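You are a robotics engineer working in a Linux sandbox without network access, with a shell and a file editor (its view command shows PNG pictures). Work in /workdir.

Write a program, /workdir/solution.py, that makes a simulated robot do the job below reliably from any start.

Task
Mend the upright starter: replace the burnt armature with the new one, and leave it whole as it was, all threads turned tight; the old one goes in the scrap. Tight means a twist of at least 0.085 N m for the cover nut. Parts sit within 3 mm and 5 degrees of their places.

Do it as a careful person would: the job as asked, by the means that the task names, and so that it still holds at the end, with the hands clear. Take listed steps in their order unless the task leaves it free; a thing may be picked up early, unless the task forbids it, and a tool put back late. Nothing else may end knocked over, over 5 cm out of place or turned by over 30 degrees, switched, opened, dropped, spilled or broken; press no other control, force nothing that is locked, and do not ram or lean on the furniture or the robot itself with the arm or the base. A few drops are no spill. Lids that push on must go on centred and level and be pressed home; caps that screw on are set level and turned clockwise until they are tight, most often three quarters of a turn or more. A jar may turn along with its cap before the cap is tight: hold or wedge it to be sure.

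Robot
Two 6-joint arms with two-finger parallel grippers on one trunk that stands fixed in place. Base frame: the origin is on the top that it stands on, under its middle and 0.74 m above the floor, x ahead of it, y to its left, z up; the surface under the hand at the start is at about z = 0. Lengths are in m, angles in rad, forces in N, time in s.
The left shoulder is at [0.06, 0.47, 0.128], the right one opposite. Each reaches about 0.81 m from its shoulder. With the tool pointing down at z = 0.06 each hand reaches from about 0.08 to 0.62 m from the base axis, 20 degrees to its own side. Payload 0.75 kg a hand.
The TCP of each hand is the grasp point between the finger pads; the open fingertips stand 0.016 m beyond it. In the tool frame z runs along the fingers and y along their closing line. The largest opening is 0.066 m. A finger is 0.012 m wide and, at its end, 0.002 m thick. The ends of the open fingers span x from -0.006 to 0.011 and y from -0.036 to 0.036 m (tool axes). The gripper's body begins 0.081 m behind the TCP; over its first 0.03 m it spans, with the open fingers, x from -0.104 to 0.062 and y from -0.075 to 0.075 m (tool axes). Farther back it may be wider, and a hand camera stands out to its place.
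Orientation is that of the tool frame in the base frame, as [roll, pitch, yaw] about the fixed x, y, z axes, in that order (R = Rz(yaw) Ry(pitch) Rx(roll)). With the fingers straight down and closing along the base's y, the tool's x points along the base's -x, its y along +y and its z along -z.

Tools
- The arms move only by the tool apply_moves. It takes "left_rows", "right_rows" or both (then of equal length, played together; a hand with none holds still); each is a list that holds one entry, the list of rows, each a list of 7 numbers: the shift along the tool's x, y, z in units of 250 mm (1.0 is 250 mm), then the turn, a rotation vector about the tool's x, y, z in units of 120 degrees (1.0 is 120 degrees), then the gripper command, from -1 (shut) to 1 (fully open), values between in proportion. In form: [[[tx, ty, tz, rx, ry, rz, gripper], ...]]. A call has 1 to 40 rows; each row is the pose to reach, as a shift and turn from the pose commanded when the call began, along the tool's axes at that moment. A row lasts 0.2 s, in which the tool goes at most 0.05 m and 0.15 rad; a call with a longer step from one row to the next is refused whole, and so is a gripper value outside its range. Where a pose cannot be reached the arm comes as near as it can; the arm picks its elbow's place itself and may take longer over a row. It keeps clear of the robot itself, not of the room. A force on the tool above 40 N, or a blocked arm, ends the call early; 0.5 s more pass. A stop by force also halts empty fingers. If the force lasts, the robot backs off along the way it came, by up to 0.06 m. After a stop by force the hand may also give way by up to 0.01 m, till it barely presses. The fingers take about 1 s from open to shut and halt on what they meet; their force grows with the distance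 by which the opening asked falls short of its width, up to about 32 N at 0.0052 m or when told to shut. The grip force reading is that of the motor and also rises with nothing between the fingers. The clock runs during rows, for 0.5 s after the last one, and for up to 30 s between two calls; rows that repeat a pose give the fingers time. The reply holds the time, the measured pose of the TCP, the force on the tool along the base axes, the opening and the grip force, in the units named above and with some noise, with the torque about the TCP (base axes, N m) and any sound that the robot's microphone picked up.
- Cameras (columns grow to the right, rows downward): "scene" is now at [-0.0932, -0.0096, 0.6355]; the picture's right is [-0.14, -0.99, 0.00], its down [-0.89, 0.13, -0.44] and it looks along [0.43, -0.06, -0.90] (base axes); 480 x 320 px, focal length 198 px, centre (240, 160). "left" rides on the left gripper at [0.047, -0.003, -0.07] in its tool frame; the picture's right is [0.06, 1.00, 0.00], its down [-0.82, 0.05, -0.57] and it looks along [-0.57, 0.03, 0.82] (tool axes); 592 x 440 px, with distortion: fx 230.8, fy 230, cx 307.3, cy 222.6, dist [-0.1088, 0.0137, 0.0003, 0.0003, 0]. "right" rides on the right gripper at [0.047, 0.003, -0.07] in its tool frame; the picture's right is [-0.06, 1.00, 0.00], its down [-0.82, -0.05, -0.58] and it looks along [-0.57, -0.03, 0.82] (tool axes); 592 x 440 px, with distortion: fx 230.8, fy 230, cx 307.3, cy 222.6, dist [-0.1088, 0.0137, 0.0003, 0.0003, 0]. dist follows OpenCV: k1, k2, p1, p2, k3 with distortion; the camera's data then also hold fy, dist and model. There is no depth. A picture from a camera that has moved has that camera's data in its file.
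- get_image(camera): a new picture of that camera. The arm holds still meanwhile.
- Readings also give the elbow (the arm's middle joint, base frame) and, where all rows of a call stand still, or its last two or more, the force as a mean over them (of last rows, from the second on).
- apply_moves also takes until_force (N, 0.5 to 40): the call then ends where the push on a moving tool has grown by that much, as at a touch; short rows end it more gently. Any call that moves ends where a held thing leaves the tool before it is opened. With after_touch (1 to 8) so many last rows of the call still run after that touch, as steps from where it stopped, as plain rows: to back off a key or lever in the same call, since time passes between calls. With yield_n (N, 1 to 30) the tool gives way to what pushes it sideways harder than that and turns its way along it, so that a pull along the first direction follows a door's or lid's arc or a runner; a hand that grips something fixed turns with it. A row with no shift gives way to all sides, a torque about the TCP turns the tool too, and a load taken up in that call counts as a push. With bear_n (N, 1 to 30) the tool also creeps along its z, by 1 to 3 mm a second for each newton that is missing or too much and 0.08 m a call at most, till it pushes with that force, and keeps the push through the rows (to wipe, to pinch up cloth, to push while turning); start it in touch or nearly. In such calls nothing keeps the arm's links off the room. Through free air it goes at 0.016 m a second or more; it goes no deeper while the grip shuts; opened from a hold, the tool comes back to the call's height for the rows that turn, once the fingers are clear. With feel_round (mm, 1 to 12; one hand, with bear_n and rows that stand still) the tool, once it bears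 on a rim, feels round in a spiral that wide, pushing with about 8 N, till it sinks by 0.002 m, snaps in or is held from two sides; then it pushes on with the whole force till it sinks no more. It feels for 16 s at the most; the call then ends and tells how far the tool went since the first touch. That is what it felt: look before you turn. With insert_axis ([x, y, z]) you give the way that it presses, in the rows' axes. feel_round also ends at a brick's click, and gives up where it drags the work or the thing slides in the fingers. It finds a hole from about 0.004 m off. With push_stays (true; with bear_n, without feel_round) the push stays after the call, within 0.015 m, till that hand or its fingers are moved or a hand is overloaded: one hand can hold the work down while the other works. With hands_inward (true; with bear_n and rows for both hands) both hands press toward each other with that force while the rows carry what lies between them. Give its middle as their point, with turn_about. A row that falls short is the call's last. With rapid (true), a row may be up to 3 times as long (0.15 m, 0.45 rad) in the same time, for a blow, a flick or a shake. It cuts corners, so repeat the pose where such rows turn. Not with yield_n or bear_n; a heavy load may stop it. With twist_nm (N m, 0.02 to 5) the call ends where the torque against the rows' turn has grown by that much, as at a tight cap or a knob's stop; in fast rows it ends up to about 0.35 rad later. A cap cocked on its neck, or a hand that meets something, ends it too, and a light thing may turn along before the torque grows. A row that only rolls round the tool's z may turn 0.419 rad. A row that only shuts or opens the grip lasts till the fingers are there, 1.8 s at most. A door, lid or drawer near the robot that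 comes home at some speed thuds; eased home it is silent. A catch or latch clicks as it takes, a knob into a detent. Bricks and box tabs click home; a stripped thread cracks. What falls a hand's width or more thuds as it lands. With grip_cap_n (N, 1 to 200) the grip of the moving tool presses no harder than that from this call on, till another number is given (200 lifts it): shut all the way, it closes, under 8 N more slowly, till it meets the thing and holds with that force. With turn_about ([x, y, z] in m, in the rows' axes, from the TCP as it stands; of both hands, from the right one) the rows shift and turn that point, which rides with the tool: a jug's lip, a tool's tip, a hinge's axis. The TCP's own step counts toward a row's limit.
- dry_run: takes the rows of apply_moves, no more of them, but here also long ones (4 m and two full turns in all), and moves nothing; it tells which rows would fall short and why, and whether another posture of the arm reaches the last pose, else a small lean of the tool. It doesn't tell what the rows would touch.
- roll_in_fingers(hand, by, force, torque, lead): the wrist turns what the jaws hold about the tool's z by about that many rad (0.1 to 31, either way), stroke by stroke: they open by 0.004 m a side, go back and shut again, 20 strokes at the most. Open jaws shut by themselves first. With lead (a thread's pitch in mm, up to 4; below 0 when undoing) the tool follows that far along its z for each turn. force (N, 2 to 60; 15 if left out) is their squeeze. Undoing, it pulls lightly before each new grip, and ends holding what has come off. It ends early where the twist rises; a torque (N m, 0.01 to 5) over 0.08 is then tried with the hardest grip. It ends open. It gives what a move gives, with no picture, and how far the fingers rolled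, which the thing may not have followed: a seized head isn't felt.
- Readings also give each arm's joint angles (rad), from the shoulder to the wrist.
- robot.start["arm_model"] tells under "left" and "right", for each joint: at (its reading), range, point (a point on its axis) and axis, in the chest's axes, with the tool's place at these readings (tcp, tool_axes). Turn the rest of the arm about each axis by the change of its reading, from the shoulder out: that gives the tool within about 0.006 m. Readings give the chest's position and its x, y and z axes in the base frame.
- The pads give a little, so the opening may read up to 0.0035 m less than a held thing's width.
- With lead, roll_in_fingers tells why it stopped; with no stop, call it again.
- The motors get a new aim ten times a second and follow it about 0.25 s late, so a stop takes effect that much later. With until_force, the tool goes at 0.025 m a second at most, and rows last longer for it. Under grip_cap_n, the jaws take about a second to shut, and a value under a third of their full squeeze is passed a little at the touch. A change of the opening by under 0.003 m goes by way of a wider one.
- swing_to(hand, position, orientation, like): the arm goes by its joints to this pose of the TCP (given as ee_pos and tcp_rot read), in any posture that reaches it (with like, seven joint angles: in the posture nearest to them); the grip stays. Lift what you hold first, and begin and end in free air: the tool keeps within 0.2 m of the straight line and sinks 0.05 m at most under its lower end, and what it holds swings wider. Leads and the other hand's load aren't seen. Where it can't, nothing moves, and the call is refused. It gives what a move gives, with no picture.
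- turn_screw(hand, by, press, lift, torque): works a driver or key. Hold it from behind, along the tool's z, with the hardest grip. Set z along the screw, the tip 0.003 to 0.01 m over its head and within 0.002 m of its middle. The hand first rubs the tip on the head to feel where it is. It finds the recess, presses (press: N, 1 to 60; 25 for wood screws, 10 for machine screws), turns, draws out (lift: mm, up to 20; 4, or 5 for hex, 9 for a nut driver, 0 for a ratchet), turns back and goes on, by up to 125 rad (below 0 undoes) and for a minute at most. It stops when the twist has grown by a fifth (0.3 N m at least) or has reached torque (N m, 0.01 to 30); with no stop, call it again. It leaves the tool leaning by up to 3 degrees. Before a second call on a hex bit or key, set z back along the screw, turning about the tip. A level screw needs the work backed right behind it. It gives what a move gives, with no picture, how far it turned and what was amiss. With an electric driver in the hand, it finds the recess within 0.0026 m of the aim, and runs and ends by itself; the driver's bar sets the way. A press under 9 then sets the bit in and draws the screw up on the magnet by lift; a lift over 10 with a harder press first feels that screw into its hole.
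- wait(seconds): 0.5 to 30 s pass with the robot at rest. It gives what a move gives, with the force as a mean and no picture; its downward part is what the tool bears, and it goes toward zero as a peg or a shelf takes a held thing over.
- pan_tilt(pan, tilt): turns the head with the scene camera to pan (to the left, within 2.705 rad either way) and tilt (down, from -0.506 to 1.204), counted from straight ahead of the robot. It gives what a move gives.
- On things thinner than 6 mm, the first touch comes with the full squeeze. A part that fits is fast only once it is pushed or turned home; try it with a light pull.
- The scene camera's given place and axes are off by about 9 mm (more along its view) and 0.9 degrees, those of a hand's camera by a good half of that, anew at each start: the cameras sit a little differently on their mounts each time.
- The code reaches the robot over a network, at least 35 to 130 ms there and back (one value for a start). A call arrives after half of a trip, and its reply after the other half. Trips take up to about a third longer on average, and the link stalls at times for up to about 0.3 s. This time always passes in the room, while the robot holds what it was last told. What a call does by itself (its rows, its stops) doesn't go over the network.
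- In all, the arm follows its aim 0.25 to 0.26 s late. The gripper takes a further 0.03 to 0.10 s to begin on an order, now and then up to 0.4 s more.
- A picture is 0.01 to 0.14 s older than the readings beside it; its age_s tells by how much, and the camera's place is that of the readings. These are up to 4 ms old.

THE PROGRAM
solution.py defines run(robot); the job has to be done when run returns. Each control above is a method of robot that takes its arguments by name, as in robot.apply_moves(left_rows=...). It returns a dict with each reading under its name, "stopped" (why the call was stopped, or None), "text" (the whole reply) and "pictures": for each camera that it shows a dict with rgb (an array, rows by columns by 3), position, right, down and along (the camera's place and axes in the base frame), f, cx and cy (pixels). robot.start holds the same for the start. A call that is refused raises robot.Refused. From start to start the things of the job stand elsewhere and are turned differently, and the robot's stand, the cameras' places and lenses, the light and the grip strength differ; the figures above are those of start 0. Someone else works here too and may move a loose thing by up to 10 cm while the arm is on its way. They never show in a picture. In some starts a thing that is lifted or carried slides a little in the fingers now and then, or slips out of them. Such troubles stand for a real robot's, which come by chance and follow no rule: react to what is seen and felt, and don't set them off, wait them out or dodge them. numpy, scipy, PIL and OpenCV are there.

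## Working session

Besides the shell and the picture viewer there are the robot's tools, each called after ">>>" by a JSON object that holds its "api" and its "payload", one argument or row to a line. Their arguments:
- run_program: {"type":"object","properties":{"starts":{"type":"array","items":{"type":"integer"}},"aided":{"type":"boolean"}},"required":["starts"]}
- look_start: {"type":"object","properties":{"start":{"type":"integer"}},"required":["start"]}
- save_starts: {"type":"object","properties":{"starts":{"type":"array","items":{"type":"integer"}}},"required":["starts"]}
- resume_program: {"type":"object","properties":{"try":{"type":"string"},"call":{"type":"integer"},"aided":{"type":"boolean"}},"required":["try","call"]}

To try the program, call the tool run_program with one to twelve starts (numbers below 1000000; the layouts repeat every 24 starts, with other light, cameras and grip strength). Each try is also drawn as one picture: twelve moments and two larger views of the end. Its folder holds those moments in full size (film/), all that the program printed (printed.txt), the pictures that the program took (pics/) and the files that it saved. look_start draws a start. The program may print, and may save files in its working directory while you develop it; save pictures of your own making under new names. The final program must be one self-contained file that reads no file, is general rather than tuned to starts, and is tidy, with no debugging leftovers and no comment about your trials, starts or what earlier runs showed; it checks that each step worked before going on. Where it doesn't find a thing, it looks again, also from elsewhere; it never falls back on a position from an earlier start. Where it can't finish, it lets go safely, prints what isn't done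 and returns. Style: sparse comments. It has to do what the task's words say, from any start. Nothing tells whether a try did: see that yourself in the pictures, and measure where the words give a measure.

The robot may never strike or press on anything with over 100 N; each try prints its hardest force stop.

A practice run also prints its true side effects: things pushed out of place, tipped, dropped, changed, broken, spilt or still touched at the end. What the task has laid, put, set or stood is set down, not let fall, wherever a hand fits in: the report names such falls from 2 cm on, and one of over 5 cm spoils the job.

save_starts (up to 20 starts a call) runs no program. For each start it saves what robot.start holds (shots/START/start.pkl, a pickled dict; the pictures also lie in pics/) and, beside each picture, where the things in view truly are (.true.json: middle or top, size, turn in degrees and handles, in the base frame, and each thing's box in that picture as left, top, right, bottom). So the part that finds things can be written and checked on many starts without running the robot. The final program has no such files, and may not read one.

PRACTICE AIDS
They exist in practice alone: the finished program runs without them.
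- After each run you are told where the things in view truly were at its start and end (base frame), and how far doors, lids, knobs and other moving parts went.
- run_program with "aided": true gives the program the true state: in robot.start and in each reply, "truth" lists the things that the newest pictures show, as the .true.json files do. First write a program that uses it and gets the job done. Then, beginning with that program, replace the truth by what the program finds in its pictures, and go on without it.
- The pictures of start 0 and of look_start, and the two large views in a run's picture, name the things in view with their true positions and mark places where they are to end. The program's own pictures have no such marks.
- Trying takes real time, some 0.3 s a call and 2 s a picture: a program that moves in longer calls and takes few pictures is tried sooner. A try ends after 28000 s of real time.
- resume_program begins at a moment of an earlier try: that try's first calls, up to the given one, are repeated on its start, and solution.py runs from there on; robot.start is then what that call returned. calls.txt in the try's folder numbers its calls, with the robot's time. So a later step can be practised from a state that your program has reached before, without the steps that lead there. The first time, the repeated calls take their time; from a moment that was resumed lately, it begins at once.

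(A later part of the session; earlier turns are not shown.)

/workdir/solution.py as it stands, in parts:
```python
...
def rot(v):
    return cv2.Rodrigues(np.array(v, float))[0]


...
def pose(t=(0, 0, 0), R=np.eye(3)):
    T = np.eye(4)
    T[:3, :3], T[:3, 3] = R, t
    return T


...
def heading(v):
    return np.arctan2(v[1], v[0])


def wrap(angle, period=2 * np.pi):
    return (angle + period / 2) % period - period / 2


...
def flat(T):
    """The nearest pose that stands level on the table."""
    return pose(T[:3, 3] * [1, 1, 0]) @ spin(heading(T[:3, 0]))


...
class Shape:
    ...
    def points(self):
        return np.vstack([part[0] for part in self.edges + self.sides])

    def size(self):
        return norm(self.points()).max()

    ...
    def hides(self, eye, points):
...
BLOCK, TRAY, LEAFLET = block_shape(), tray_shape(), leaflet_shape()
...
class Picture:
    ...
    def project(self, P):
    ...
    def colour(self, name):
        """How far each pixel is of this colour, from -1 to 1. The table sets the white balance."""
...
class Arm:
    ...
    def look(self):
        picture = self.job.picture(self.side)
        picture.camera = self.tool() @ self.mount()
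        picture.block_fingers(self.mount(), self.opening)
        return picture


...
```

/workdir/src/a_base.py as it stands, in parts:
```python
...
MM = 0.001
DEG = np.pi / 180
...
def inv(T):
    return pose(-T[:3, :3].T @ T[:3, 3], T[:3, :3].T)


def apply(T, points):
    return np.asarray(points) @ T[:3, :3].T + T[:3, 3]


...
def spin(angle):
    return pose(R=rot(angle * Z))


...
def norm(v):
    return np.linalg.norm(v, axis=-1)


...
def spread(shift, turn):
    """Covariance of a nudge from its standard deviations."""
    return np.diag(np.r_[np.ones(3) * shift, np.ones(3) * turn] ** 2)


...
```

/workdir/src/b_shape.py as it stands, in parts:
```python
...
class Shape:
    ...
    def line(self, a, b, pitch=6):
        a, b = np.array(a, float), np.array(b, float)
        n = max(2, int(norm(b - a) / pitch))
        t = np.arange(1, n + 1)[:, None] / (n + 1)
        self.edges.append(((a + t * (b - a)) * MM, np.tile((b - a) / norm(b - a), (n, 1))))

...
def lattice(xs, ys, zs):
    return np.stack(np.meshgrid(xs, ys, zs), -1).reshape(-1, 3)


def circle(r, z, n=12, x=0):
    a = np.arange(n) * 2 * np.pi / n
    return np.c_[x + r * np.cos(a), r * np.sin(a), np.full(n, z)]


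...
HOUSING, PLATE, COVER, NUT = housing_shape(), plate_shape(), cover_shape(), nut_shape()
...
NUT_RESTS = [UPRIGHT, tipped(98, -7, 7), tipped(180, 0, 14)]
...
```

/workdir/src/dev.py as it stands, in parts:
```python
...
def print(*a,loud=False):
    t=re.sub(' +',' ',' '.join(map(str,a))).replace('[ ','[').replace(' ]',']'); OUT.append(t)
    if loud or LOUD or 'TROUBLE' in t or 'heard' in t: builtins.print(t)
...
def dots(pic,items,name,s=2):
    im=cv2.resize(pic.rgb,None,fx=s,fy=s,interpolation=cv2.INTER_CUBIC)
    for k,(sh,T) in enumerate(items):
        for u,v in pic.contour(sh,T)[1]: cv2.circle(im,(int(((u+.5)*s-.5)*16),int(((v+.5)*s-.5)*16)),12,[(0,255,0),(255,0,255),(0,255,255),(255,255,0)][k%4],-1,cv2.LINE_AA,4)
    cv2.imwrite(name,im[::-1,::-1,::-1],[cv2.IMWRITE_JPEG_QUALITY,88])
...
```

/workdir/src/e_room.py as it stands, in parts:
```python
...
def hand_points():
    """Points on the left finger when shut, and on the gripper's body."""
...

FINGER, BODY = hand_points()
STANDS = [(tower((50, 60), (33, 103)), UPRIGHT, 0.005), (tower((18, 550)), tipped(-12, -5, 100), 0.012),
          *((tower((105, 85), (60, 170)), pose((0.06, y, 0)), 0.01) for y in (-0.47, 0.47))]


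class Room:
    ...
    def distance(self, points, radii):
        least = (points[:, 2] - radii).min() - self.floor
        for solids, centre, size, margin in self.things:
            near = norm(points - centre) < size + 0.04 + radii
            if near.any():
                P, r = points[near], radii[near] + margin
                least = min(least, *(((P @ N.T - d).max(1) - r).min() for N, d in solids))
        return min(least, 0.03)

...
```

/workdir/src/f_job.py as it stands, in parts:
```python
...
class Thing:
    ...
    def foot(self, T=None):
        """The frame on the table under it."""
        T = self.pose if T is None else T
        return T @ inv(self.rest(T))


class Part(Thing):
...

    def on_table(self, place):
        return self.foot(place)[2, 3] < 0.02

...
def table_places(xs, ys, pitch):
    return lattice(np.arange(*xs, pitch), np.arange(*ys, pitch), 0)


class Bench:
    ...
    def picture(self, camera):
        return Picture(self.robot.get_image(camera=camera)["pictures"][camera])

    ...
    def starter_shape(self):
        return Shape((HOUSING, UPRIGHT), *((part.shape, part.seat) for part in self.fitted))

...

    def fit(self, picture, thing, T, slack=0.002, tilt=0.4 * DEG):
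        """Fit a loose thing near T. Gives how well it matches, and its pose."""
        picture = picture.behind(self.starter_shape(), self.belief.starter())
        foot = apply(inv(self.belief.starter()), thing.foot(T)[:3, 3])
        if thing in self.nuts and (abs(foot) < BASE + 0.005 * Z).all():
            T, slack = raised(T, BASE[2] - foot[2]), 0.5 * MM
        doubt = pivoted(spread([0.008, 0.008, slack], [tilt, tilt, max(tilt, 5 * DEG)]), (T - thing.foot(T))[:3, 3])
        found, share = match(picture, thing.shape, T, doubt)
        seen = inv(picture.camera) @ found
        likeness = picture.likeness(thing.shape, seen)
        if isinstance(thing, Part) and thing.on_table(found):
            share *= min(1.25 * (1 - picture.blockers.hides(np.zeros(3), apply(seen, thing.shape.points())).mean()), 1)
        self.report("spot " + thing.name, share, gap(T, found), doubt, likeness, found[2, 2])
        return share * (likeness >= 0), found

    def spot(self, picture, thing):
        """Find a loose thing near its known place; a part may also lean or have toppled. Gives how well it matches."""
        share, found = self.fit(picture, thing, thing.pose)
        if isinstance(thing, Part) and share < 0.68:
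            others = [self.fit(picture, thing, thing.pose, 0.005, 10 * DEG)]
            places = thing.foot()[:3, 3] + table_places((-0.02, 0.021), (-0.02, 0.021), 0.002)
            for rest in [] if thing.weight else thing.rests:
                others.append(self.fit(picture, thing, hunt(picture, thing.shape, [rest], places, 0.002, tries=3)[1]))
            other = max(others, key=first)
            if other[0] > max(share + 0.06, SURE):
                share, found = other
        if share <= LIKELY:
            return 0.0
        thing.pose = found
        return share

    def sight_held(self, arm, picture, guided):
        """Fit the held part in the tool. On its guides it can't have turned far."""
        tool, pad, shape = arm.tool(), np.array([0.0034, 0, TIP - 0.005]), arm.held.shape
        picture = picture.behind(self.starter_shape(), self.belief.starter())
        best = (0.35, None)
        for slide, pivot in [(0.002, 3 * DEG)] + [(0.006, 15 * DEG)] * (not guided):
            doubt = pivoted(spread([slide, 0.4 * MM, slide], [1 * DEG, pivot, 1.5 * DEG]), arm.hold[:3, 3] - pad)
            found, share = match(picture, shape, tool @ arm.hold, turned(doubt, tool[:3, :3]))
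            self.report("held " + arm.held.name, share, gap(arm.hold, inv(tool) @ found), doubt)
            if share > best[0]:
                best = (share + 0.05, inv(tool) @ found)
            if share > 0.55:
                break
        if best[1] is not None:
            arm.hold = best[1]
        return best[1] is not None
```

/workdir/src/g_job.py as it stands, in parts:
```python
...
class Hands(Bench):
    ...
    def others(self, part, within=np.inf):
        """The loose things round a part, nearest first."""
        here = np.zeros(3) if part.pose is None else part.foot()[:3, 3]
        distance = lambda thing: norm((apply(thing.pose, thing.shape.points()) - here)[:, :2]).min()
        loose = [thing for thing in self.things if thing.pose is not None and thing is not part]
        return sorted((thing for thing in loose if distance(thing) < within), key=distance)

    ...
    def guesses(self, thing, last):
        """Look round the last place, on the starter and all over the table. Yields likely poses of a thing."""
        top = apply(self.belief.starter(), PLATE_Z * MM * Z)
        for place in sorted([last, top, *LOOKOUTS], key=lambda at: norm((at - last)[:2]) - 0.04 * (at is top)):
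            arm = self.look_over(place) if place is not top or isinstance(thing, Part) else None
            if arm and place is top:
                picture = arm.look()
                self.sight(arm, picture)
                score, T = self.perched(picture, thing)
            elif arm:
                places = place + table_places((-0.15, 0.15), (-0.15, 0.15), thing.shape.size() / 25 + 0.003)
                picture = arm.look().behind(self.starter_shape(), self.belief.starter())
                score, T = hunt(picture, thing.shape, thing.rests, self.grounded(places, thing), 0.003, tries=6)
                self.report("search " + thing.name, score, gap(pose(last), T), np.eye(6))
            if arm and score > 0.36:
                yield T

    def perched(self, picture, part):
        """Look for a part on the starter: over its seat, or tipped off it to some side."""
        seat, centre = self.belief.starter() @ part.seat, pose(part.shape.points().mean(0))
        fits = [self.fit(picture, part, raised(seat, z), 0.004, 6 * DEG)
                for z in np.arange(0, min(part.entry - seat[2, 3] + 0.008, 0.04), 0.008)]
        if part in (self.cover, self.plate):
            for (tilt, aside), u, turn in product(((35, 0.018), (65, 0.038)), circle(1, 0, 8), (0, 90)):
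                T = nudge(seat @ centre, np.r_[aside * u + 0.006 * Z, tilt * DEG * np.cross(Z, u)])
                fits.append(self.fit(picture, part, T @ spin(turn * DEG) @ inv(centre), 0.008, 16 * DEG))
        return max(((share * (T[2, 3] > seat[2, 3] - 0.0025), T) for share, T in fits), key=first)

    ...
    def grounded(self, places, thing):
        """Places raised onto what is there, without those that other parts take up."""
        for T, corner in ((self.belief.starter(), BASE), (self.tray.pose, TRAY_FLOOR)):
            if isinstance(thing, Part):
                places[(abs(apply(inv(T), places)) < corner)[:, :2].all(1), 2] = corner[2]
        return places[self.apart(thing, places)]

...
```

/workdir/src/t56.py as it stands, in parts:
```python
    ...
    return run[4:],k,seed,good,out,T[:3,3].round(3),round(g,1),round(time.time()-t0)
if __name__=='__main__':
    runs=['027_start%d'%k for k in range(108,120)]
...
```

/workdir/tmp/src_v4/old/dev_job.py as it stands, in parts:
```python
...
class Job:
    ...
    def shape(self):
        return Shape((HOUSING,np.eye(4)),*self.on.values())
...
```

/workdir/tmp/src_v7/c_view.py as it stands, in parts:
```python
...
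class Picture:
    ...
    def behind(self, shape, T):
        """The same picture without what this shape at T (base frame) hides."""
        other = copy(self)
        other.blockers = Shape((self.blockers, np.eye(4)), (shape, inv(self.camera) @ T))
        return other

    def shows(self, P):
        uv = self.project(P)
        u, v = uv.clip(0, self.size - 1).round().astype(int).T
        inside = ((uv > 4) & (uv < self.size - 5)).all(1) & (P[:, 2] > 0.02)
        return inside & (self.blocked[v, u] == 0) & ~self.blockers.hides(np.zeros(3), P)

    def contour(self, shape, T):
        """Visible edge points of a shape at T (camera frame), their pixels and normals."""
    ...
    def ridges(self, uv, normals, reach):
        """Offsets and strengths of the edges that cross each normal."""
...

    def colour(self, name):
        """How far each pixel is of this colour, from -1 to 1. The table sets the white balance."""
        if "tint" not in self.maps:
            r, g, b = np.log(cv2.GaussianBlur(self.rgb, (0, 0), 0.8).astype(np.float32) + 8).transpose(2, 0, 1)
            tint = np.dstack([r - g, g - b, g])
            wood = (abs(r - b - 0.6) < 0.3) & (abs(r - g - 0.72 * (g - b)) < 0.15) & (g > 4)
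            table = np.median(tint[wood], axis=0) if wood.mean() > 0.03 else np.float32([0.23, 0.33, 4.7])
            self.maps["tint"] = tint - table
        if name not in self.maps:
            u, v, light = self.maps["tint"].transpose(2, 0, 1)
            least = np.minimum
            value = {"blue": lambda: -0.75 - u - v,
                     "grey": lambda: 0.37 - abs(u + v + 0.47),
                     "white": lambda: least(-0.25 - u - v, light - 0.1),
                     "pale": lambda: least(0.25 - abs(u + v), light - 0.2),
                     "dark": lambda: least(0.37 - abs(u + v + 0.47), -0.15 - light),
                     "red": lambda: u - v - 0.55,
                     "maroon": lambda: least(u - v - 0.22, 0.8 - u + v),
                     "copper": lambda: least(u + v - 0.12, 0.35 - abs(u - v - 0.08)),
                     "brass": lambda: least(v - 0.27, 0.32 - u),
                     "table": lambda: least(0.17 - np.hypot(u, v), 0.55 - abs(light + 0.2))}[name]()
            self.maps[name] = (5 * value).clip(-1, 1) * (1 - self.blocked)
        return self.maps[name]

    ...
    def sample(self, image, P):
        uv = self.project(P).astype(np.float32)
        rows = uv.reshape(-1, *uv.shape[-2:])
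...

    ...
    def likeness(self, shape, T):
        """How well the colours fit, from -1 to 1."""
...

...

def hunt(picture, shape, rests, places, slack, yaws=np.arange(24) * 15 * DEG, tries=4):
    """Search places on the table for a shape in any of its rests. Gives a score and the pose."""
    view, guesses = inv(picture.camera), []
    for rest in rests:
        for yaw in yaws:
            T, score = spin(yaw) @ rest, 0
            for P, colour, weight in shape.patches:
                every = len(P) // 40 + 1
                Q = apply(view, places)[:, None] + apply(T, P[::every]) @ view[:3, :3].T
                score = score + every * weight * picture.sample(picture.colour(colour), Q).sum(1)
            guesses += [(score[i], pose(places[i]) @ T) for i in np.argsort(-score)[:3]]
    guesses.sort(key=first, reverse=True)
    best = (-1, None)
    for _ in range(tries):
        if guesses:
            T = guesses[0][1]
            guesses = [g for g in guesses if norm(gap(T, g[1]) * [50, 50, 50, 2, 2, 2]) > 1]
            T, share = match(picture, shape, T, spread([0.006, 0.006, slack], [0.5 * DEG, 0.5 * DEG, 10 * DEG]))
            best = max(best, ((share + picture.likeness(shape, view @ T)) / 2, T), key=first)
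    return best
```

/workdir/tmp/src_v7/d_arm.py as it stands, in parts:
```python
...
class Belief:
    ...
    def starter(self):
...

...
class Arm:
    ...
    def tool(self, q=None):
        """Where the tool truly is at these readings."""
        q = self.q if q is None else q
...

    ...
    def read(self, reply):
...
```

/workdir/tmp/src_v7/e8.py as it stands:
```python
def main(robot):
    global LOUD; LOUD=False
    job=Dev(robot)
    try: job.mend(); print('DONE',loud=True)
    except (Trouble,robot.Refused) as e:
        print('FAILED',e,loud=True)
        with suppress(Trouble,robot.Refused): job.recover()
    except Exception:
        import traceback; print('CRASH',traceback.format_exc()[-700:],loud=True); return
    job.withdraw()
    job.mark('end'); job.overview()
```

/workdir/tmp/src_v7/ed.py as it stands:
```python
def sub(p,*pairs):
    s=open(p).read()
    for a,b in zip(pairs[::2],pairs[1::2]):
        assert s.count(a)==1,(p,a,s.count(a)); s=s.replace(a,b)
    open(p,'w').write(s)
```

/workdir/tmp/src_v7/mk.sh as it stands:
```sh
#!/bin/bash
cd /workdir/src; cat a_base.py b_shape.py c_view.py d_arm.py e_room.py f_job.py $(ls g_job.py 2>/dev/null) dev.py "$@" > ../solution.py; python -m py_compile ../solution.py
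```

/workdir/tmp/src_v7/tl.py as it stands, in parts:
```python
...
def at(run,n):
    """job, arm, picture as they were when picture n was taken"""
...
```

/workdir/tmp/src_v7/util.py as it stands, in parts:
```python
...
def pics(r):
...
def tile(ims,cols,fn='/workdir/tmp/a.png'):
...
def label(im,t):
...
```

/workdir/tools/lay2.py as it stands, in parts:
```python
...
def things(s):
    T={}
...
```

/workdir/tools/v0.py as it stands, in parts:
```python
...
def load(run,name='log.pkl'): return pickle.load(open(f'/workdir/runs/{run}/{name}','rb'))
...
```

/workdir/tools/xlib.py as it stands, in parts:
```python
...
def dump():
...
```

```bash
cd /workdir/src; python - <<'E'
from ed import sub
sub('c_view.py','''def hunt(picture, shape, rests, places, slack, yaws=np.arange(24) * 15 * DEG, tries=4):''','''def hunt(picture, shape, rests, places, slack, yaws=np.arange(24) * 15 * DEG, tries=4, tilt=0.5 * DEG):''',
'''spread([0.006, 0.006, slack], [0.5 * DEG, 0.5 * DEG, 10 * DEG]))
            best = max(best, ((share + picture.likeness(shape, view @ T)) / 2, T), key=first)''','''spread([0.006, 0.006, slack], [tilt, tilt, 10 * DEG]))
            best = max(best, ((share + picture.likeness(shape, view @ T)) / 2, T), key=first)''')
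E
./mk.sh e8.py; cat > t57.py <<'E'
# the set of search pictures with a loose cover: distinct drops
from tl import *
from builtins import print
import re
S=[]
for d in sorted(glob.glob('/workdir/runs/02[89]*')):
    run=os.path.basename(d); P=pics(run); txt=open(d+'/out.txt').read()
    drops=[int(m[1]) for m in re.finditer(r'^(\d+) INJECT',txt,re.M)]
    for a,b in zip(drops,drops[1:]+[9999]):
        got=[]
        for n,(f,e) in P.items():
            if not a<n<b or e[2]=='scene': continue
            if any(x['held'] is not None for x in e[5]['arms']): break
            t=[t for t in e[4] or [] if 'end cover' in t['name'] and 'centre' in t]
            if t and 0<t[0]['centre'][2]<.05:
                job,A,p=at(run,n); c=np.array(t[0]['centre']); q=p.behind(job.starter_shape(),job.belief.starter())
                Q=apply(inv(p.camera),c+circle(.025,0,8)); dist=norm(c-p.camera[:3,3])
                if q.shows(Q).all() and dist<.36: got.append((run,n,c,t[0]['tilt'],dist))
        if got: S.append(got[:3]); print(run[1:],a,got[0][2],got[0][3],[(g[1],round(g[4],2)) for g in got[:3]])
pickle.dump(S,open('/workdir/tmp/covers.pkl','wb')); print(len(S))
E
python t57.py | awk '{print}' | cut -c1-110 | paste - - | head -30; python - <<'E'
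import json,glob
d=json.load(open(glob.glob('/workdir/shots/5/pics/*scene*.true.json')[0]))
d=d if isinstance(d,list) else d[list(d)[-1]]
for t in d:
    if (t.get('centre') or t.get('middle') or [0,0])[1]>.28: print({k:v for k,v in t.items() if k!='box'})
E
```

```text
28_start48 252 [0.15 0.23 0.02] 162 [(259, np.float64(0.33)), (261, np.float64(0.21)), (263, np.float64(0.14))	28_start48 365 [0.15 0.2  0.02] 163 [(372, np.float64(0.22)), (374, np.float64(0.14)), (376, np.float64(0.19))
28_start49 241 [ 0.2  -0.07  0.02] 0 [(248, np.float64(0.21)), (250, np.float64(0.18)), (254, np.float64(0.18)	28_start49 336 [0.35 0.13 0.03] 90 [(343, np.float64(0.23)), (345, np.float64(0.14)), (353, np.float64(0.13))]
28_start51 261 [0.37 0.09 0.03] 180 [(268, np.float64(0.21)), (270, np.float64(0.14)), (272, np.float64(0.19))	28_start53 232 [0.17 0.13 0.02] 0 [(240, np.float64(0.22)), (242, np.float64(0.15)), (245, np.float64(0.11))]
28_start53 301 [0.19 0.11 0.02] 15 [(309, np.float64(0.22)), (311, np.float64(0.15)), (314, np.float64(0.11))]	28_start53 371 [0.18 0.17 0.02] 0 [(379, np.float64(0.22)), (381, np.float64(0.15)), (384, np.float64(0.11))]
28_start53 437 [0.06 0.05 0.03] 90 [(445, np.float64(0.35)), (447, np.float64(0.24)), (449, np.float64(0.18))]	28_start54 200 [0.23 0.07 0.02] 180 [(208, np.float64(0.35)), (210, np.float64(0.22)), (212, np.float64(0.15))
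28_start54 316 [0.11 0.28 0.02] 0 [(368, np.float64(0.26)), (370, np.float64(0.15)), (373, np.float64(0.12))]	28_start54 445 [0.37 0.21 0.02] 0 [(453, np.float64(0.35)), (455, np.float64(0.23)), (457, np.float64(0.15))]
28_start55 281 [ 0.24 -0.01  0.02] 180 [(288, np.float64(0.23)), (291, np.float64(0.16)), (294, np.float64(0.1	28_start55 379 [ 0.28 -0.12  0.02] 180 [(387, np.float64(0.31)), (390, np.float64(0.19)), (392, np.float64(0.1
28_start55 509 [ 0.26 -0.05  0.02] 168 [(516, np.float64(0.31)), (518, np.float64(0.21)), (520, np.float64(0.1	29_start48 257 [0.07 0.34 0.02] 180 [(280, np.float64(0.22)), (282, np.float64(0.14)), (284, np.float64(0.19))
29_start48 381 [0.04 0.32 0.02] 0 [(422, np.float64(0.23)), (424, np.float64(0.14)), (426, np.float64(0.11))]	29_start48 491 [-0.02  0.15  0.02] 180 [(498, np.float64(0.29)), (504, np.float64(0.25)), (506, np.float64(0.1
29_start49 258 [ 0.21 -0.08  0.02] 0 [(265, np.float64(0.21)), (267, np.float64(0.14)), (271, np.float64(0.19)	29_start49 335 [0.23 0.27 0.02] 180 [(380, np.float64(0.25)), (382, np.float64(0.15)), (384, np.float64(0.2))]
29_start49 478 [0.23 0.03 0.02] 171 [(485, np.float64(0.24)), (487, np.float64(0.15)), (490, np.float64(0.33))	29_start49 678 [0.3  0.07 0.03] 27 [(685, np.float64(0.22)), (687, np.float64(0.15)), (690, np.float64(0.12))]
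29_start49 758 [ 0.24 -0.07  0.02] 0 [(771, np.float64(0.14)), (775, np.float64(0.18)), (777, np.float64(0.11)	29_start50 240 [0.19 0.03 0.02] 0 [(246, np.float64(0.32)), (248, np.float64(0.22)), (250, np.float64(0.15))]
29_start51 251 [0.42 0.1  0.02] 14 [(261, np.float64(0.18)), (264, np.float64(0.11))]	29_start51 319 [0.57 0.27 0.02] 180 [(339, np.float64(0.3)), (365, np.float64(0.26)), (367, np.float64(0.31))]
29_start51 450 [0.41 0.09 0.02] 165 [(458, np.float64(0.24)), (460, np.float64(0.17)), (462, np.float64(0.2))]	29_start52 361 [ 0.23 -0.14  0.03] 87 [(372, np.float64(0.22)), (392, np.float64(0.17)), (394, np.float64(0.19
29_start52 470 [ 0.03 -0.16  0.02] 180 [(507, np.float64(0.23)), (509, np.float64(0.15)), (511, np.float64(0.2	29_start52 586 [ 0.28 -0.3   0.02] 0 [(631, np.float64(0.24)), (633, np.float64(0.14)), (635, np.float64(0.19)
29_start53 220 [0.14 0.19 0.02] 180 [(243, np.float64(0.22)), (245, np.float64(0.14)), (247, np.float64(0.19))	29_start53 333 [0.22 0.09 0.03] 25 [(340, np.float64(0.22)), (342, np.float64(0.14)), (345, np.float64(0.11))]
29_start53 419 [0.21 0.09 0.03] 25 [(426, np.float64(0.22)), (428, np.float64(0.15)), (431, np.float64(0.11))]	29_start53 485 [0.18 0.1  0.02] 167 [(492, np.float64(0.33)), (498, np.float64(0.22)), (500, np.float64(0.15))
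29_start54 215 [0.46 0.27 0.02] 0 [(230, np.float64(0.33)), (234, np.float64(0.27)), (252, np.float64(0.35))]	29_start54 447 [0.25 0.09 0.02] 180 [(454, np.float64(0.34)), (456, np.float64(0.23)), (462, np.float64(0.24))
29_start54 555 [0.26 0.14 0.02] 180 [(562, np.float64(0.34)), (564, np.float64(0.22)), (566, np.float64(0.15))	29_start54 648 [0.21 0.02 0.02] 0 [(655, np.float64(0.25)), (657, np.float64(0.15)), (659, np.float64(0.12))]
29_start55 272 [ 0.25 -0.03  0.03] 124 [(279, np.float64(0.22)), (281, np.float64(0.17)), (283, np.float64(0.3	39
{'name': 'steel plate', 'centre': [0.363, 0.475, 0.021], 'size': [0.109, 0.109, 0.002], 'yaw': -78.0, 'tilt': 0, 'foot_top_z': [0.02, 0.022]}
{'name': 'pressure plate', 'centre': [0.363, 0.335, 0.032], 'size': [0.109, 0.109, 0.023], 'yaw': -80.0, 'tilt': 0, 'foot_top_z': [0.02, 0.043]}
{'name': 'ribbed plate rest', 'centre': [0.293, 0.405, 0.01], 'size': [0.276, 0.276, 0.02], 'yaw': -90.0, 'tilt': 0, 'foot_top_z': [0.0, 0.02]}
{'name': 'steel plate', 'centre': [0.223, 0.475, 0.021], 'size': [0.109, 0.109, 0.002], 'yaw': -83.0, 'tilt': 0, 'foot_top_z': [0.02, 0.022]}
{'name': 'clutch leaflet', 'centre': [0.579, 0.66, 0.133], 'size': [0.42, 0.193, 0.265], 'yaw': -90.0, 'tilt': 0, 'foot_top_z': [0.0, 0.265]}
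{'name': 'spring and bolt board', 'centre': [0.382, 0.66, 0.013], 'size': [0.168, 0.1, 0.026], 'yaw': -90.0, 'tilt': 0, 'foot_top_z': [0.0, 0.026]}
{'name': 'steel plate', 'centre': [0.223, 0.335, 0.021], 'size': [0.109, 0.109, 0.002], 'yaw': -94.0, 'tilt': 0, 'foot_top_z': [0.02, 0.022]}
{'name': 'clutch basket', 'centre': [0.228, 0.66, 0.048], 'size': [0.164, 0.144, 0.096], 'yaw': -90.0, 'tilt': 0, 'foot_top_z': [0.0, 0.096]}
```

```bash
cd /workdir/src; python - <<'E'
from ed import sub
sub('e_room.py','''        least = (points[:, 2] - radii).min() - self.floor
''','''        least = (points[:, 2] - radii - KIT_TOP * ((radii > 0) & (points[:, 1] > KIT_Y))).min() - self.floor
''','''FINGER, BODY = hand_points()
''','''FINGER, BODY = hand_points()
# Another job's kit lies to the left; only the fingers may go below its top there.
KIT_Y, KIT_TOP = 0.25, 0.048
''')
sub('f_job.py','''    def fit(self, picture, thing, T, slack=0.002, tilt=0.4 * DEG):
        """Fit a loose thing near T. Gives how well it matches, and its pose."""
        picture = picture.behind(self.starter_shape(), self.belief.starter())
''','''    def screened(self, picture, thing):
        """The picture without the starter, and without the leaflet, whose drawings look like parts."""
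        if self.leaflet.pose is not None and thing is not self.leaflet:
            picture = picture.behind(LEAFLET, self.leaflet.pose)
        return picture.behind(self.starter_shape(), self.belief.starter())

    def fit(self, picture, thing, T, slack=0.002, tilt=0.4 * DEG):
        """Fit a loose thing near T. Gives how well it matches, and its pose."""
        picture = self.screened(picture, thing)
''','''        if isinstance(thing, Part) and thing.on_table(found):
            share *= min(1.25 * (1 - picture.blockers.hides(np.zeros(3), apply(seen, thing.shape.points())).mean()), 1)
''','''        if isinstance(thing, Part) and (thing.on_table(found) or not thing.weight):
            P = thing.shape.points()
            share *= min(picture.shows(apply(seen, P)).mean() / 0.65, 1) * (apply(found, P)[:, 2].min() > -0.01)
''','''            other = max(others, key=first)
''','''            if thing in (self.cover, self.plate) and max(others, key=first)[0] < 0.55 > share:
                T = hunt(picture, thing.shape, thing.leans(), places, 0.005, tries=10, tilt=12 * DEG)[1]
                others.append(self.fit(picture, thing, T, 0.004, 5 * DEG))
            other = max(others, key=first)
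''','''    def on_table(self, place):''','''    def leans(self):
        """Poses between its rests, as when it leans on something."""
        P = self.shape.points()
        turns = [rot(tilt * DEG * Y) @ rot(roll * DEG * Z) for tilt in (25, 55, 125, 145, 165) for roll in (0, 45, 90, 135)]
        return [pose(-np.r_[(R @ P.mean(0))[:2], (P @ R[2]).min()], R) for R in turns]

    def on_table(self, place):''')
sub('g_job.py','''                places = place + table_places((-0.15, 0.15), (-0.15, 0.15), thing.shape.size() / 25 + 0.003)
                picture = arm.look().behind(self.starter_shape(), self.belief.starter())
                score, T = hunt(picture, thing.shape, thing.rests, self.grounded(places, thing), 0.003, tries=6)
''','''                score, T = self.sweep(arm.look(), thing, place)
''','''    def perched(self, picture, part):''','''    def sweep(self, picture, thing, place):
        """Look for a thing on the table round this place."""
        picture = self.screened(picture, thing)
        places = self.grounded(place + table_places((-0.15, 0.15), (-0.15, 0.15), thing.shape.size() / 25 + 0.003), thing)
        places = places[picture.shows(apply(inv(picture.camera), places + 0.01 * Z))]
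        tilt = 8 * DEG if thing in (self.cover, self.plate) else 0.5 * DEG
        return hunt(picture, thing.shape, thing.rests, places, 0.003, tries=8, tilt=tilt) if len(places) else (0, None)

    def perched(self, picture, part):''')
E
./mk.sh e8.py; cat > t58.py <<'E'
from tl import *
import solution,time; solution.LOUD=False
from builtins import print
from multiprocessing import Pool
S=pickle.load(open('/workdir/tmp/covers.pkl','rb')); C=np.array([0,0,.017])
def one(g):
    g=sorted(g,key=lambda x:-x[4]); far=([x for x in g if x[4]<.27] or g)[0]; near=g[-1]; run,n,c,tilt,_=far; t0=time.time()
    job,A,p=at(run,n); part=job.cover; part.pose=None
    score,T=job.sweep(p,part,c*[1,1,0]+[.031,-.042,0]); e1=norm(apply(T,C)-c)*1e3; t1=time.time()
    job,A,p=at(run,near[1]); part=job.cover; part.pose=T; share=job.spot(p,part); T=part.pose
    yaw=[t['yaw'] for t in job.truth if 'end cover' in t['name']][0]
    e2=norm(apply(T,C)-c)*1e3; dt=np.degrees(np.arccos(T[2,2].clip(-1,1)))-tilt; dy=wrap(heading(T[:3,0])-yaw*DEG,np.pi)/DEG
    return '%s %d t%d: sweep %.2f e%.0f | spot %.2f e%.0f dt%.0f dy%.0f | %.0f+%.0fs'%(run[1:].replace('_start',':'),n,tilt,score,e1,share,e2,dt,dy,t1-t0,time.time()-t1),(score>.36 and share>.55 and e2<7 and abs(dt)<6 and abs(dy)<8),share
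if __name__=='__main__':
    R=Pool(2).map(one,S,1); print(sum(r[1] for r in R),'/',len(R),np.percentile([r[2] for r in R],[5,25,50]),R[0][0])
    for r in R:
        if not r[1]: print(r[0])
E
time python t58.py
```

```text
31 / 39 [0.   0.6  0.65] 28:48 261 t162: sweep 0.74 e4 | spot 0.66 e4 dt1 dy2 | 2+5s
28:49 248 t0: sweep 0.74 e1 | spot 0.53 e1 dt3 dy1 | 2+4s
28:49 343 t90: sweep 0.50 e159 | spot 0.00 e159 dt-5 dy7 | 3+6s
28:53 447 t90: sweep 0.42 e26 | spot 0.00 e26 dt-71 dy36 | 2+8s
28:54 368 t0: sweep 0.75 e6 | spot 0.67 e7 dt0 dy0 | 3+5s
29:48 280 t180: sweep 0.69 e7 | spot 0.71 e6 dt-6 dy-1 | 2+0s
29:51 365 t180: sweep 0.45 e154 | spot 0.00 e154 dt-159 dy2 | 4+13s
29:54 234 t0: sweep 0.76 e7 | spot 0.63 e7 dt0 dy1 | 3+5s
29:55 279 t124: sweep 0.53 e20 | spot 0.00 e20 dt39 dy7 | 2+7s
real	2m23.234s
user	4m37.747s
sys	0m1.032s
```

```bash
cd /workdir/src; python - <<'E'
from tl import *
import solution; solution.LOUD=False
from builtins import print
S=pickle.load(open('/workdir/tmp/covers.pkl','rb')); ims=[]
for g in S:
    if (g[0][0][1:],g[0][1]) in (('28_start49',343),('28_start53',445),('29_start51',339),('29_start55',279)):
        for run,n,c,tilt,d in g[:2] if '55' in g[0][0] or '49' in g[0][0] else g[1:]:
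            job,A,p=at(run,n); u,v=p.project(apply(inv(p.camera),c)).astype(int); q=np.pad(p.rgb,((70,70),(70,70),(0,0)))[v:v+140,u:u+140,::-1]
            m=np.pad(p.colour('grey'),70)[v:v+140,u:u+140]; m=np.uint8(np.dstack([m]*3)*127+128)
            ims.append(label(cv2.resize(np.vstack([q[::-1,::-1],m[::-1,::-1]]),None,fx=1.6,fy=1.6,interpolation=cv2.INTER_CUBIC),'%s %d'%(run[1:],n)))
tile(ims,8)
E
```

```text
(no output)
```

View /workdir/tmp/a.png

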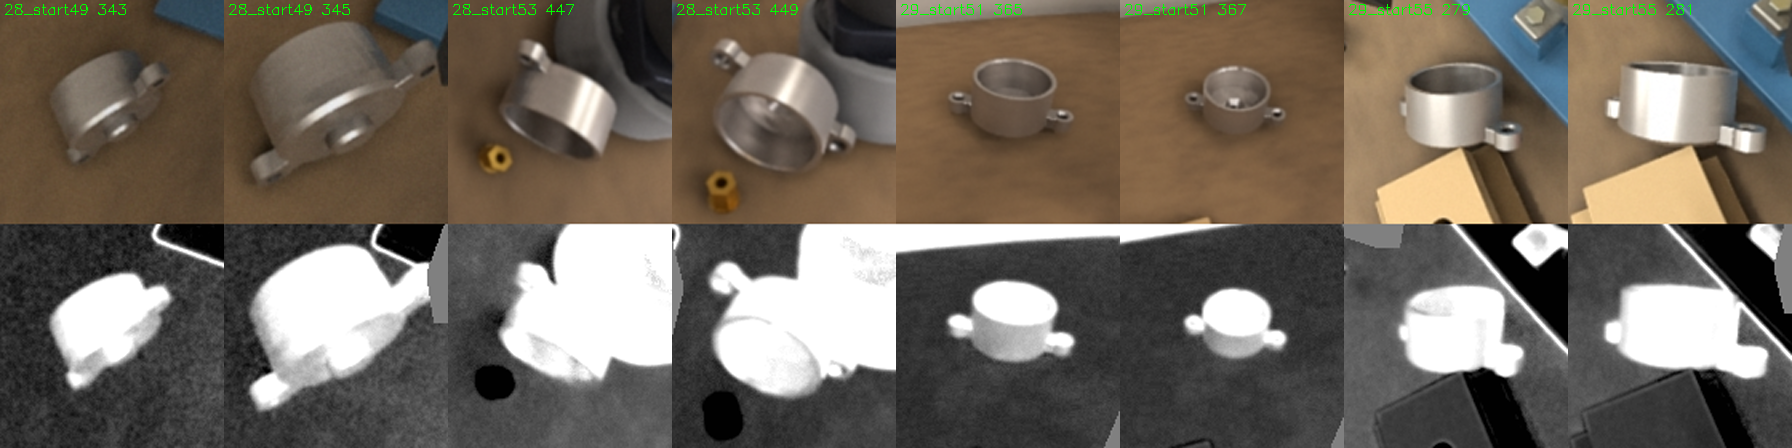

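```bash
cd /workdir/src; python - <<'E'
from ed import sub
sub('c_view.py','''tries=4, tilt=0.5 * DEG):''','''tries=4):''','[tilt, tilt, 10 * DEG]))','[0.5 * DEG, 0.5 * DEG, 10 * DEG]))',
'''    return best


# ---------------------------------------------------------------- arms''' if 0 else '''view @ T)) / 2, T), key=first)
    return best
''','''view @ T)) / 2, T), key=first)
    return best


def blobs(picture, shape, places, count=3):
    """The places where a patch of a shape's colour and size stands out most."""
    r, z = shape.size() / MM, shape.points()[:, 2].mean() / MM
    probes = apply(inv(picture.camera), places[:, None] + np.vstack([circle(0.35 * r, z), circle(1.1 * r, z)]) * MM)
    score = picture.sample(picture.colour(shape.patches[0][1]), probes) @ np.repeat([1, -1], 12)
    while count and score.max() > 6:
        count, place = count - 1, places[score.argmax()]
        score[norm(places - place) < r * MM] = 0
        yield place


def silhouettes(picture, shape, rests, place, count):
    """The poses near a place in which a shape of one colour best fills a patch of that colour."""
    eye, steps = picture.camera[:3, 3], np.linspace(-1.2, 1.2, 33) * shape.size()
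    middle = place + shape.points()[:, 2].mean() * Z
    grid = middle + lattice(steps, steps, 0)[:, :2] @ np.linalg.svd([middle - eye])[2][1:]
    poses = [pose(place) @ spin(yaw * DEG) @ rest for rest in rests for yaw in range(0, 360, 15)]
    masks = [np.float32(shape.hides(apply(inv(T), eye), apply(inv(T), 2 * grid - eye))).reshape(33, 33) for T in poses]
    weights = np.array([(mask - 0.85 * cv2.GaussianBlur(mask, (0, 0), 2)).ravel() for mask in masks])
    shifts = lattice(*[np.arange(-0.025, 0.026, 0.0025)] * 2, 0)
    scores = weights @ picture.sample(picture.colour(shape.patches[0][1]), apply(inv(picture.camera), shifts[:, None] + grid)).T
    found = []
    for i in np.argsort(-scores.max(1)):
        T = pose(shifts[scores[i].argmax()]) @ poses[i]
        if len(found) < count and all(abs(T[:3, 0] @ U[:3, 0]) < 0.93 or T[:3, 2] @ U[:3, 2] < 0.93 for U in found):
            found.append(T)
    return found
''')
sub('f_job.py','''            places = thing.foot()[:3, 3] + table_places((-0.02, 0.021), (-0.02, 0.021), 0.002)
            for rest in [] if thing.weight else thing.rests:
                others.append(self.fit(picture, thing, hunt(picture, thing.shape, [rest], places, 0.002, tries=3)[1]))
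            if thing in (self.cover, self.plate) and max(others, key=first)[0] < 0.55 > share:
                T = hunt(picture, thing.shape, thing.leans(), places, 0.005, tries=10, tilt=12 * DEG)[1]
                others.append(self.fit(picture, thing, T, 0.004, 5 * DEG))
''','''            if thing in self.nuts:
                places = thing.foot()[:3, 3] + table_places((-0.02, 0.021), (-0.02, 0.021), 0.002)
                others += [self.fit(picture, thing, hunt(picture, NUT, [rest], places, 0.002, tries=3)[1]) for rest in NUT_RESTS]
            elif not thing.weight:
                others.append(self.tumbled(picture, thing, thing.foot()[:3, 3], 10))
''','''    def spot(self, picture, thing):''','''    def tumbled(self, picture, part, place, tries):
        """Fit the cover or the plate near this place, however it lies."""
        guesses = silhouettes(picture, part.shape, part.rests + part.leans(), place, tries)
        return max((self.fit(picture, part, T, 0.004, 7 * DEG) for T in guesses), key=first)

    def spot(self, picture, thing):''')
sub('g_job.py','''        tilt = 8 * DEG if thing in (self.cover, self.plate) else 0.5 * DEG
        return hunt(picture, thing.shape, thing.rests, places, 0.003, tries=8, tilt=tilt) if len(places) else (0, None)
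''','''        if not len(places):
            return 0, None
        if thing in (self.cover, self.plate):
            fits = [self.tumbled(picture, thing, at, 5) for at in blobs(picture, thing.shape, places)]
            return max(fits, key=first, default=(0, None))
        return hunt(picture, thing.shape, thing.rests, places, 0.003, tries=6)
''')
E
./mk.sh e8.py; time python t58.py
```

```text
31 / 39 [0.   0.6  0.66] 28:48 261 t162: sweep 0.74 e4 | spot 0.66 e4 dt0 dy2 | 13+7s
28:49 248 t0: sweep 0.64 e2 | spot 0.54 e1 dt3 dy1 | 14+6s
28:53 309 t15: sweep 0.61 e210 | spot 0.00 e210 dt41 dy-31 | 10+2s
28:53 447 t90: sweep 0.50 e122 | spot 0.00 e122 dt4 dy-69 | 12+4s
28:54 368 t0: sweep 0.62 e6 | spot 0.67 e7 dt0 dy0 | 11+8s
29:49 685 t27: sweep 0.66 e99 | spot 0.00 e99 dt69 dy-2 | 11+7s
29:53 340 t25: sweep 0.58 e183 | spot 0.00 e183 dt32 dy-30 | 11+6s
29:53 426 t25: sweep 0.60 e182 | spot 0.00 e182 dt33 dy-41 | 10+2s
29:54 234 t0: sweep 0.63 e7 | spot 0.64 e7 dt0 dy1 | 8+7s
real	5m10.310s
user	9m57.877s
sys	0m3.650s
```

```bash
cd /workdir/src; cat > t59.py <<'E'
from t58 import *
def two(a):
    run,n=a; c=[x[2] for g in S for x in g if x[:2]==(run,n)][0]
    job,A,p=at(run,n); part=job.cover; part.pose=None; q=job.screened(p,part); place=c*[1,1,0]+[.031,-.042,0]
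    places=job.grounded(place+table_places((-.15,.15),(-.15,.15),.005),part); places=places[q.shows(apply(inv(q.camera),places+.01*Z))]
    F=[job.tumbled(q,part,b,5) for b in blobs(q,COVER,places)]
    print(run,n,[(round(s,2),round(q.likeness(COVER,inv(q.camera)@T),2),round(norm(apply(T,C)-c)*1e3)) for s,T in F])
    dots(q,[(COVER,inv(q.camera)@T) for s,T in F],'/tmp/d%d.jpg'%n,1); return cv2.imread('/tmp/d%d.jpg'%n)
if __name__=='__main__': tile(Pool(2).map(two,[('028_start53',309),('028_start53',447),('029_start49',685),('029_start53',340)]),2)
E
python t59.py
```

```text
028_start53 447 [(np.float64(0.25), np.float32(0.48), 18), (np.float64(0.53), np.float32(0.15), 122), (np.float64(0.11), np.float32(0.64), 149)]
029_start49 685 [(np.float64(0.54), np.float32(0.79), 4), (np.float64(0.23), np.float32(0.16), 69), (np.float64(0.27), np.float32(0.24), 103)]
028_start53 309 [(np.float64(0.59), np.float32(0.84), 0), (np.float64(0.63), np.float32(0.57), 226), (np.float64(0.25), np.float32(0.62), 148)]
029_start53 340 [(np.float64(0.56), np.float32(0.87), 1), (np.float64(0.58), np.float32(0.49), 181), (np.float64(0.0), np.float32(-0.23), 116)]
```

View /workdir/tmp/a.png

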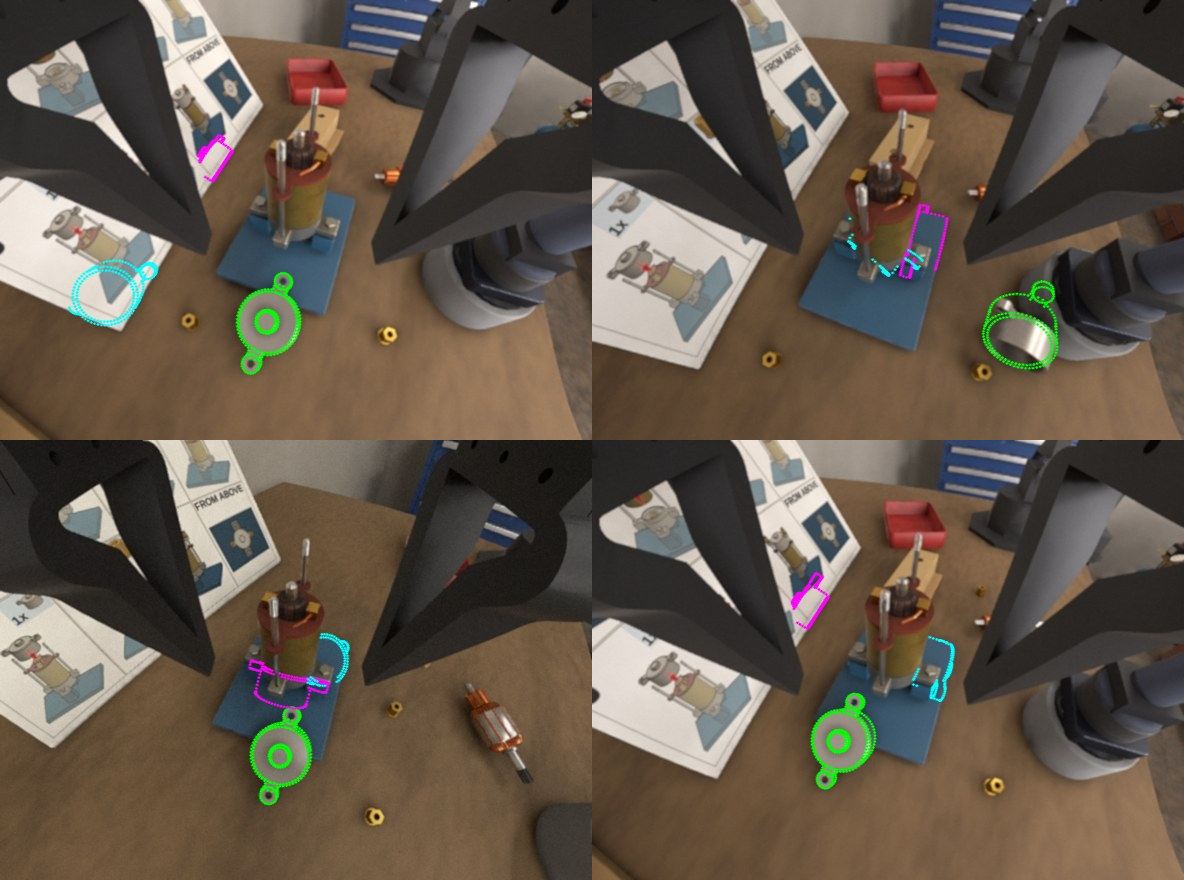

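```bash
cd /workdir/src; python - <<'E'
from ed import sub
sub('c_view.py','''    def colour(self, name):''','''    def evenness(self, shape, T):
        """How well a shape's edges match in their worst direction. Seen edge on, rings match any straight line."""
        _, uv, normals = self.contour(shape, T)
        if len(uv) < 6:
            return 0.0
        offset, strength = self.ridges(uv, normals, 3)
        good = (strength.clip(0, 1) * np.exp(-0.5 * (offset / 0.6) ** 2)).max(1)
        weights = (normals @ circle(1, 0)[:6, :2].T) ** 4
        return (good @ weights / (weights.sum(0) + 1e-3)).min()

    def colour(self, name):''',
'''np.linspace(-1.2, 1.2, 33) * shape.size()''','''np.linspace(-1.1, 1.1, 25) * shape.size()''',
'''range(0, 360, 15)]
    masks''','''range(0, 360, 20)]
    masks''','reshape(33, 33)','reshape(25, 25)','(0, 0), 2)).ravel()','(0, 0), 1.6)).ravel()')
sub('f_job.py','for tilt in (25, 55, 125, 145, 165) for roll in (0, 45, 90, 135)]','for tilt in (25, 55, 125, 160) for roll in (0, 45, 90, 135)]')
E
./mk.sh e8.py; cat > t60.py <<'E'
from t58 import *
import re
def two(g):
    out=[]
    for run,n,c,tilt,d in g[:2]:
        job,A,p=at(run,n); part=job.cover; part.pose=None; q=job.screened(p,part); place=c*[1,1,0]+[.031,-.042,0]
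        places=job.grounded(place+table_places((-.15,.15),(-.15,.15),.005),part); places=places[q.shows(apply(inv(q.camera),places+.01*Z))]
        for b in blobs(q,COVER,places):
            for T in silhouettes(q,COVER,part.rests+part.leans(),b,3):
                s,T=job.fit(q,part,T,.004,7*DEG); V=inv(q.camera)@T
                ok=norm(apply(T,C)-c)<.009 and abs(np.degrees(np.arccos(T[2,2].clip(-1,1)))-tilt)<10
                if s>.36: out.append((1 if ok else 2 if norm(apply(T,C)-c)<.03 else 0,s,q.evenness(COVER,V),q.likeness(COVER,V)))
    return out
def nat(d):
    run=os.path.basename(d); out=[]
    for n in sorted({int(m[1]) for m in re.finditer(r'^(\d+) spot (brush|end)',open(d+'/out.txt').read(),re.M)}):
        job,A,p=at(run,n)
        for k in (1,2):
            t=job.things[k]
            if t.pose is not None and norm(t.pose[:2,3]-A.tool()[:2,3])<.04:
                s,T=job.fit(p,t,t.pose); V=inv(p.camera)@T; out.append((2+k,s,p.evenness(t.shape,V),p.likeness(t.shape,V)))
    return out
if __name__=='__main__':
    R=np.array(sum(Pool(2).map(two,S[::2]+[g for g in S if g[0][:2] in(('028_start53',309),('029_start53',340))],1),[])+sum(Pool(2).map(nat,glob.glob('/workdir/runs/02[347]*'),1),[]))
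    for k,name in enumerate(('false','true','wrong pose','nat plate','nat cover')):
        Q=R[(R[:,0]==k)&(R[:,1]>.36)]; print(name,len(Q),*[np.percentile(Q[:,j],[0,5,25,50,75,95,100]) for j in (1,2,3)])
E
time python t60.py
```

```text
false 19 [0.39 0.39 0.43 0.45 0.54 0.62 0.63] [0.05 0.05 0.08 0.14 0.21 0.39 0.48] [0.08 0.26 0.43 0.51 0.58 0.62 0.75]
true 73 [0.49 0.54 0.59 0.63 0.7  0.8  0.87] [0.38 0.45 0.5  0.53 0.64 0.76 0.82] [0.53 0.65 0.74 0.81 0.85 0.9  0.9 ]
wrong pose 25 [0.37 0.38 0.39 0.41 0.42 0.47 0.71] [0.27 0.27 0.3  0.34 0.37 0.39 0.7 ] [0.4  0.65 0.75 0.8  0.83 0.88 0.89]
nat plate 50 [0.44 0.47 0.53 0.56 0.59 0.66 0.66] [0.38 0.4  0.43 0.45 0.47 0.51 0.53] [0.9  0.9  0.92 0.92 0.92 0.93 0.93]
nat cover 61 [0.52 0.57 0.6  0.62 0.66 0.69 0.72] [0.44 0.46 0.51 0.54 0.57 0.6  0.65] [0.22 0.66 0.77 0.81 0.85 0.88 0.89]
real	2m15.734s
user	4m20.801s
sys	0m2.233s
```

```bash
cd /workdir/src; python - <<'E'
from ed import sub
sub('f_job.py','''        if isinstance(thing, Part) and (thing.on_table(found) or not thing.weight):
''','''        if thing in (self.cover, self.plate):
            share = min(share, picture.evenness(thing.shape, seen) + 0.15)
        if isinstance(thing, Part) and (thing.on_table(found) or not thing.weight):
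''','''        if isinstance(thing, Part) and share < 0.68:''','''        if isinstance(thing, Part) and share < (0.58 if thing is self.cover else 0.68):''')
sub('g_job.py','self.tumbled(picture, thing, at, 5)','self.tumbled(picture, thing, at, 4)')
E
./mk.sh e8.py; time python t58.py; cat > t61.py <<'E'
# plates: sweep + spot on any picture with a loose plate
from tl import *
import solution,time,re; solution.LOUD=False
from builtins import print
from multiprocessing import Pool
def one(a):
    run,n=a; job,A,p=at(run,n); part=job.plate; T0=part.pose; part.pose=None
    score,T=job.sweep(p,part,flat(part.foot(T0))[:3,3]+[.031,-.042,0])
    if T is None: return '%s %d none'%(run,n),False
    part.pose=T; s=job.spot(p,part); T=part.pose; e=norm((T-T0)[:3,3])*1e3; dz=T[:3,2]@T0[:3,2]; dx=abs(T[:3,0]@T0[:3,0])
    return '%s %d up %.0f sweep %.2f spot %.2f e%.0f dz %.2f dx %.2f'%(run,n,T0[2,2],score,s,e,dz,dx),e<4 and dz>.98 and dx>.99 and s>.4
if __name__=='__main__':
    J=[]
    for d in sorted(glob.glob('/workdir/runs/02[457]*'))+glob.glob('/workdir/runs/020_start10'):
        run=os.path.basename(d); P=pics(run); N=sorted(P)
        ns=sorted({int(m[1]) for m in re.finditer(r'^(\d+) spot brush plate 0\.[456]',open(d+'/out.txt').read(),re.M)})
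        for n in ns[-1:] if run[:3]=='027' else ns[:3]:
            try: T=at(run,n)[0].plate.pose
            except Exception: continue
            if T is not None and T[2,3]<.03: J.append((run,n))
    R=Pool(2).map(one,J,1); print(sum(r[1] for r in R),'/',len(R),sum(' up -1' in r[0] for r in R),'flipped')
    for r in R:
        if not r[1]: print(r[0])
E
time python t61.py
```

```text
34 / 39 [0.48 0.6  0.66] 28:48 261 t162: sweep 0.74 e4 | spot 0.66 e4 dt1 dy2 | 7+0s
28:49 248 t0: sweep 0.64 e2 | spot 0.53 e1 dt3 dy1 | 8+6s
28:53 447 t90: sweep 0.53 e122 | spot 0.00 e122 dt4 dy-69 | 8+3s
28:54 368 t0: sweep 0.61 e6 | spot 0.68 e7 dt0 dy0 | 7+1s
29:49 685 t27: sweep 0.66 e99 | spot 0.00 e99 dt69 dy-2 | 5+3s
29:54 234 t0: sweep 0.64 e7 | spot 0.63 e7 dt0 dy1 | 5+0s
17 / 17 3 flipped
real	2m27.537s
user	4m41.113s
sys	0m1.445s

real	0m48.150s
user	1m32.181s
sys	0m0.690s
```

```bash
cd /workdir/src; cat > t59.py <<'E'
from t58 import *
def two(a):
    run,n=a; c=[x[2] for g in S for x in g if x[:2]==(run,n)][0]
    job,A,p=at(run,n); part=job.cover; part.pose=None; q=job.screened(p,part); F=[]; f=job.tumbled
    def tumbled(*a): F.append(f(*a)); return F[-1]
    job.tumbled=tumbled; job.sweep(p,part,c*[1,1,0]+[.031,-.042,0])
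    print(run,n,[' '.join('%.2f'%v for v in (s,q.likeness(COVER,inv(q.camera)@T),q.evenness(COVER,inv(q.camera)@T),q.shows(apply(inv(q.camera)@T,COVER.points())).mean(),norm(apply(T,C)-c),T[2,3])) for s,T in F])
    dots(q,[(COVER,inv(q.camera)@T) for s,T in F],'/tmp/d%d.jpg'%n,1); return cv2.imread('/tmp/d%d.jpg'%n)
if __name__=='__main__': tile(Pool(2).map(two,[('028_start53',447),('029_start49',685)]),2)
E
python t59.py
```

```text
029_start49 685 ['0.54 0.80 0.46 0.98 0.00 0.01', '0.08 0.04 0.05 0.38 0.09 0.05', '0.66 0.44 0.57 0.77 0.10 0.05']
028_start53 447 ['0.23 0.61 0.22 1.00 0.01 0.04', '0.53 0.16 0.50 0.71 0.12 0.04', '0.10 0.03 0.17 0.20 0.17 0.04']
```

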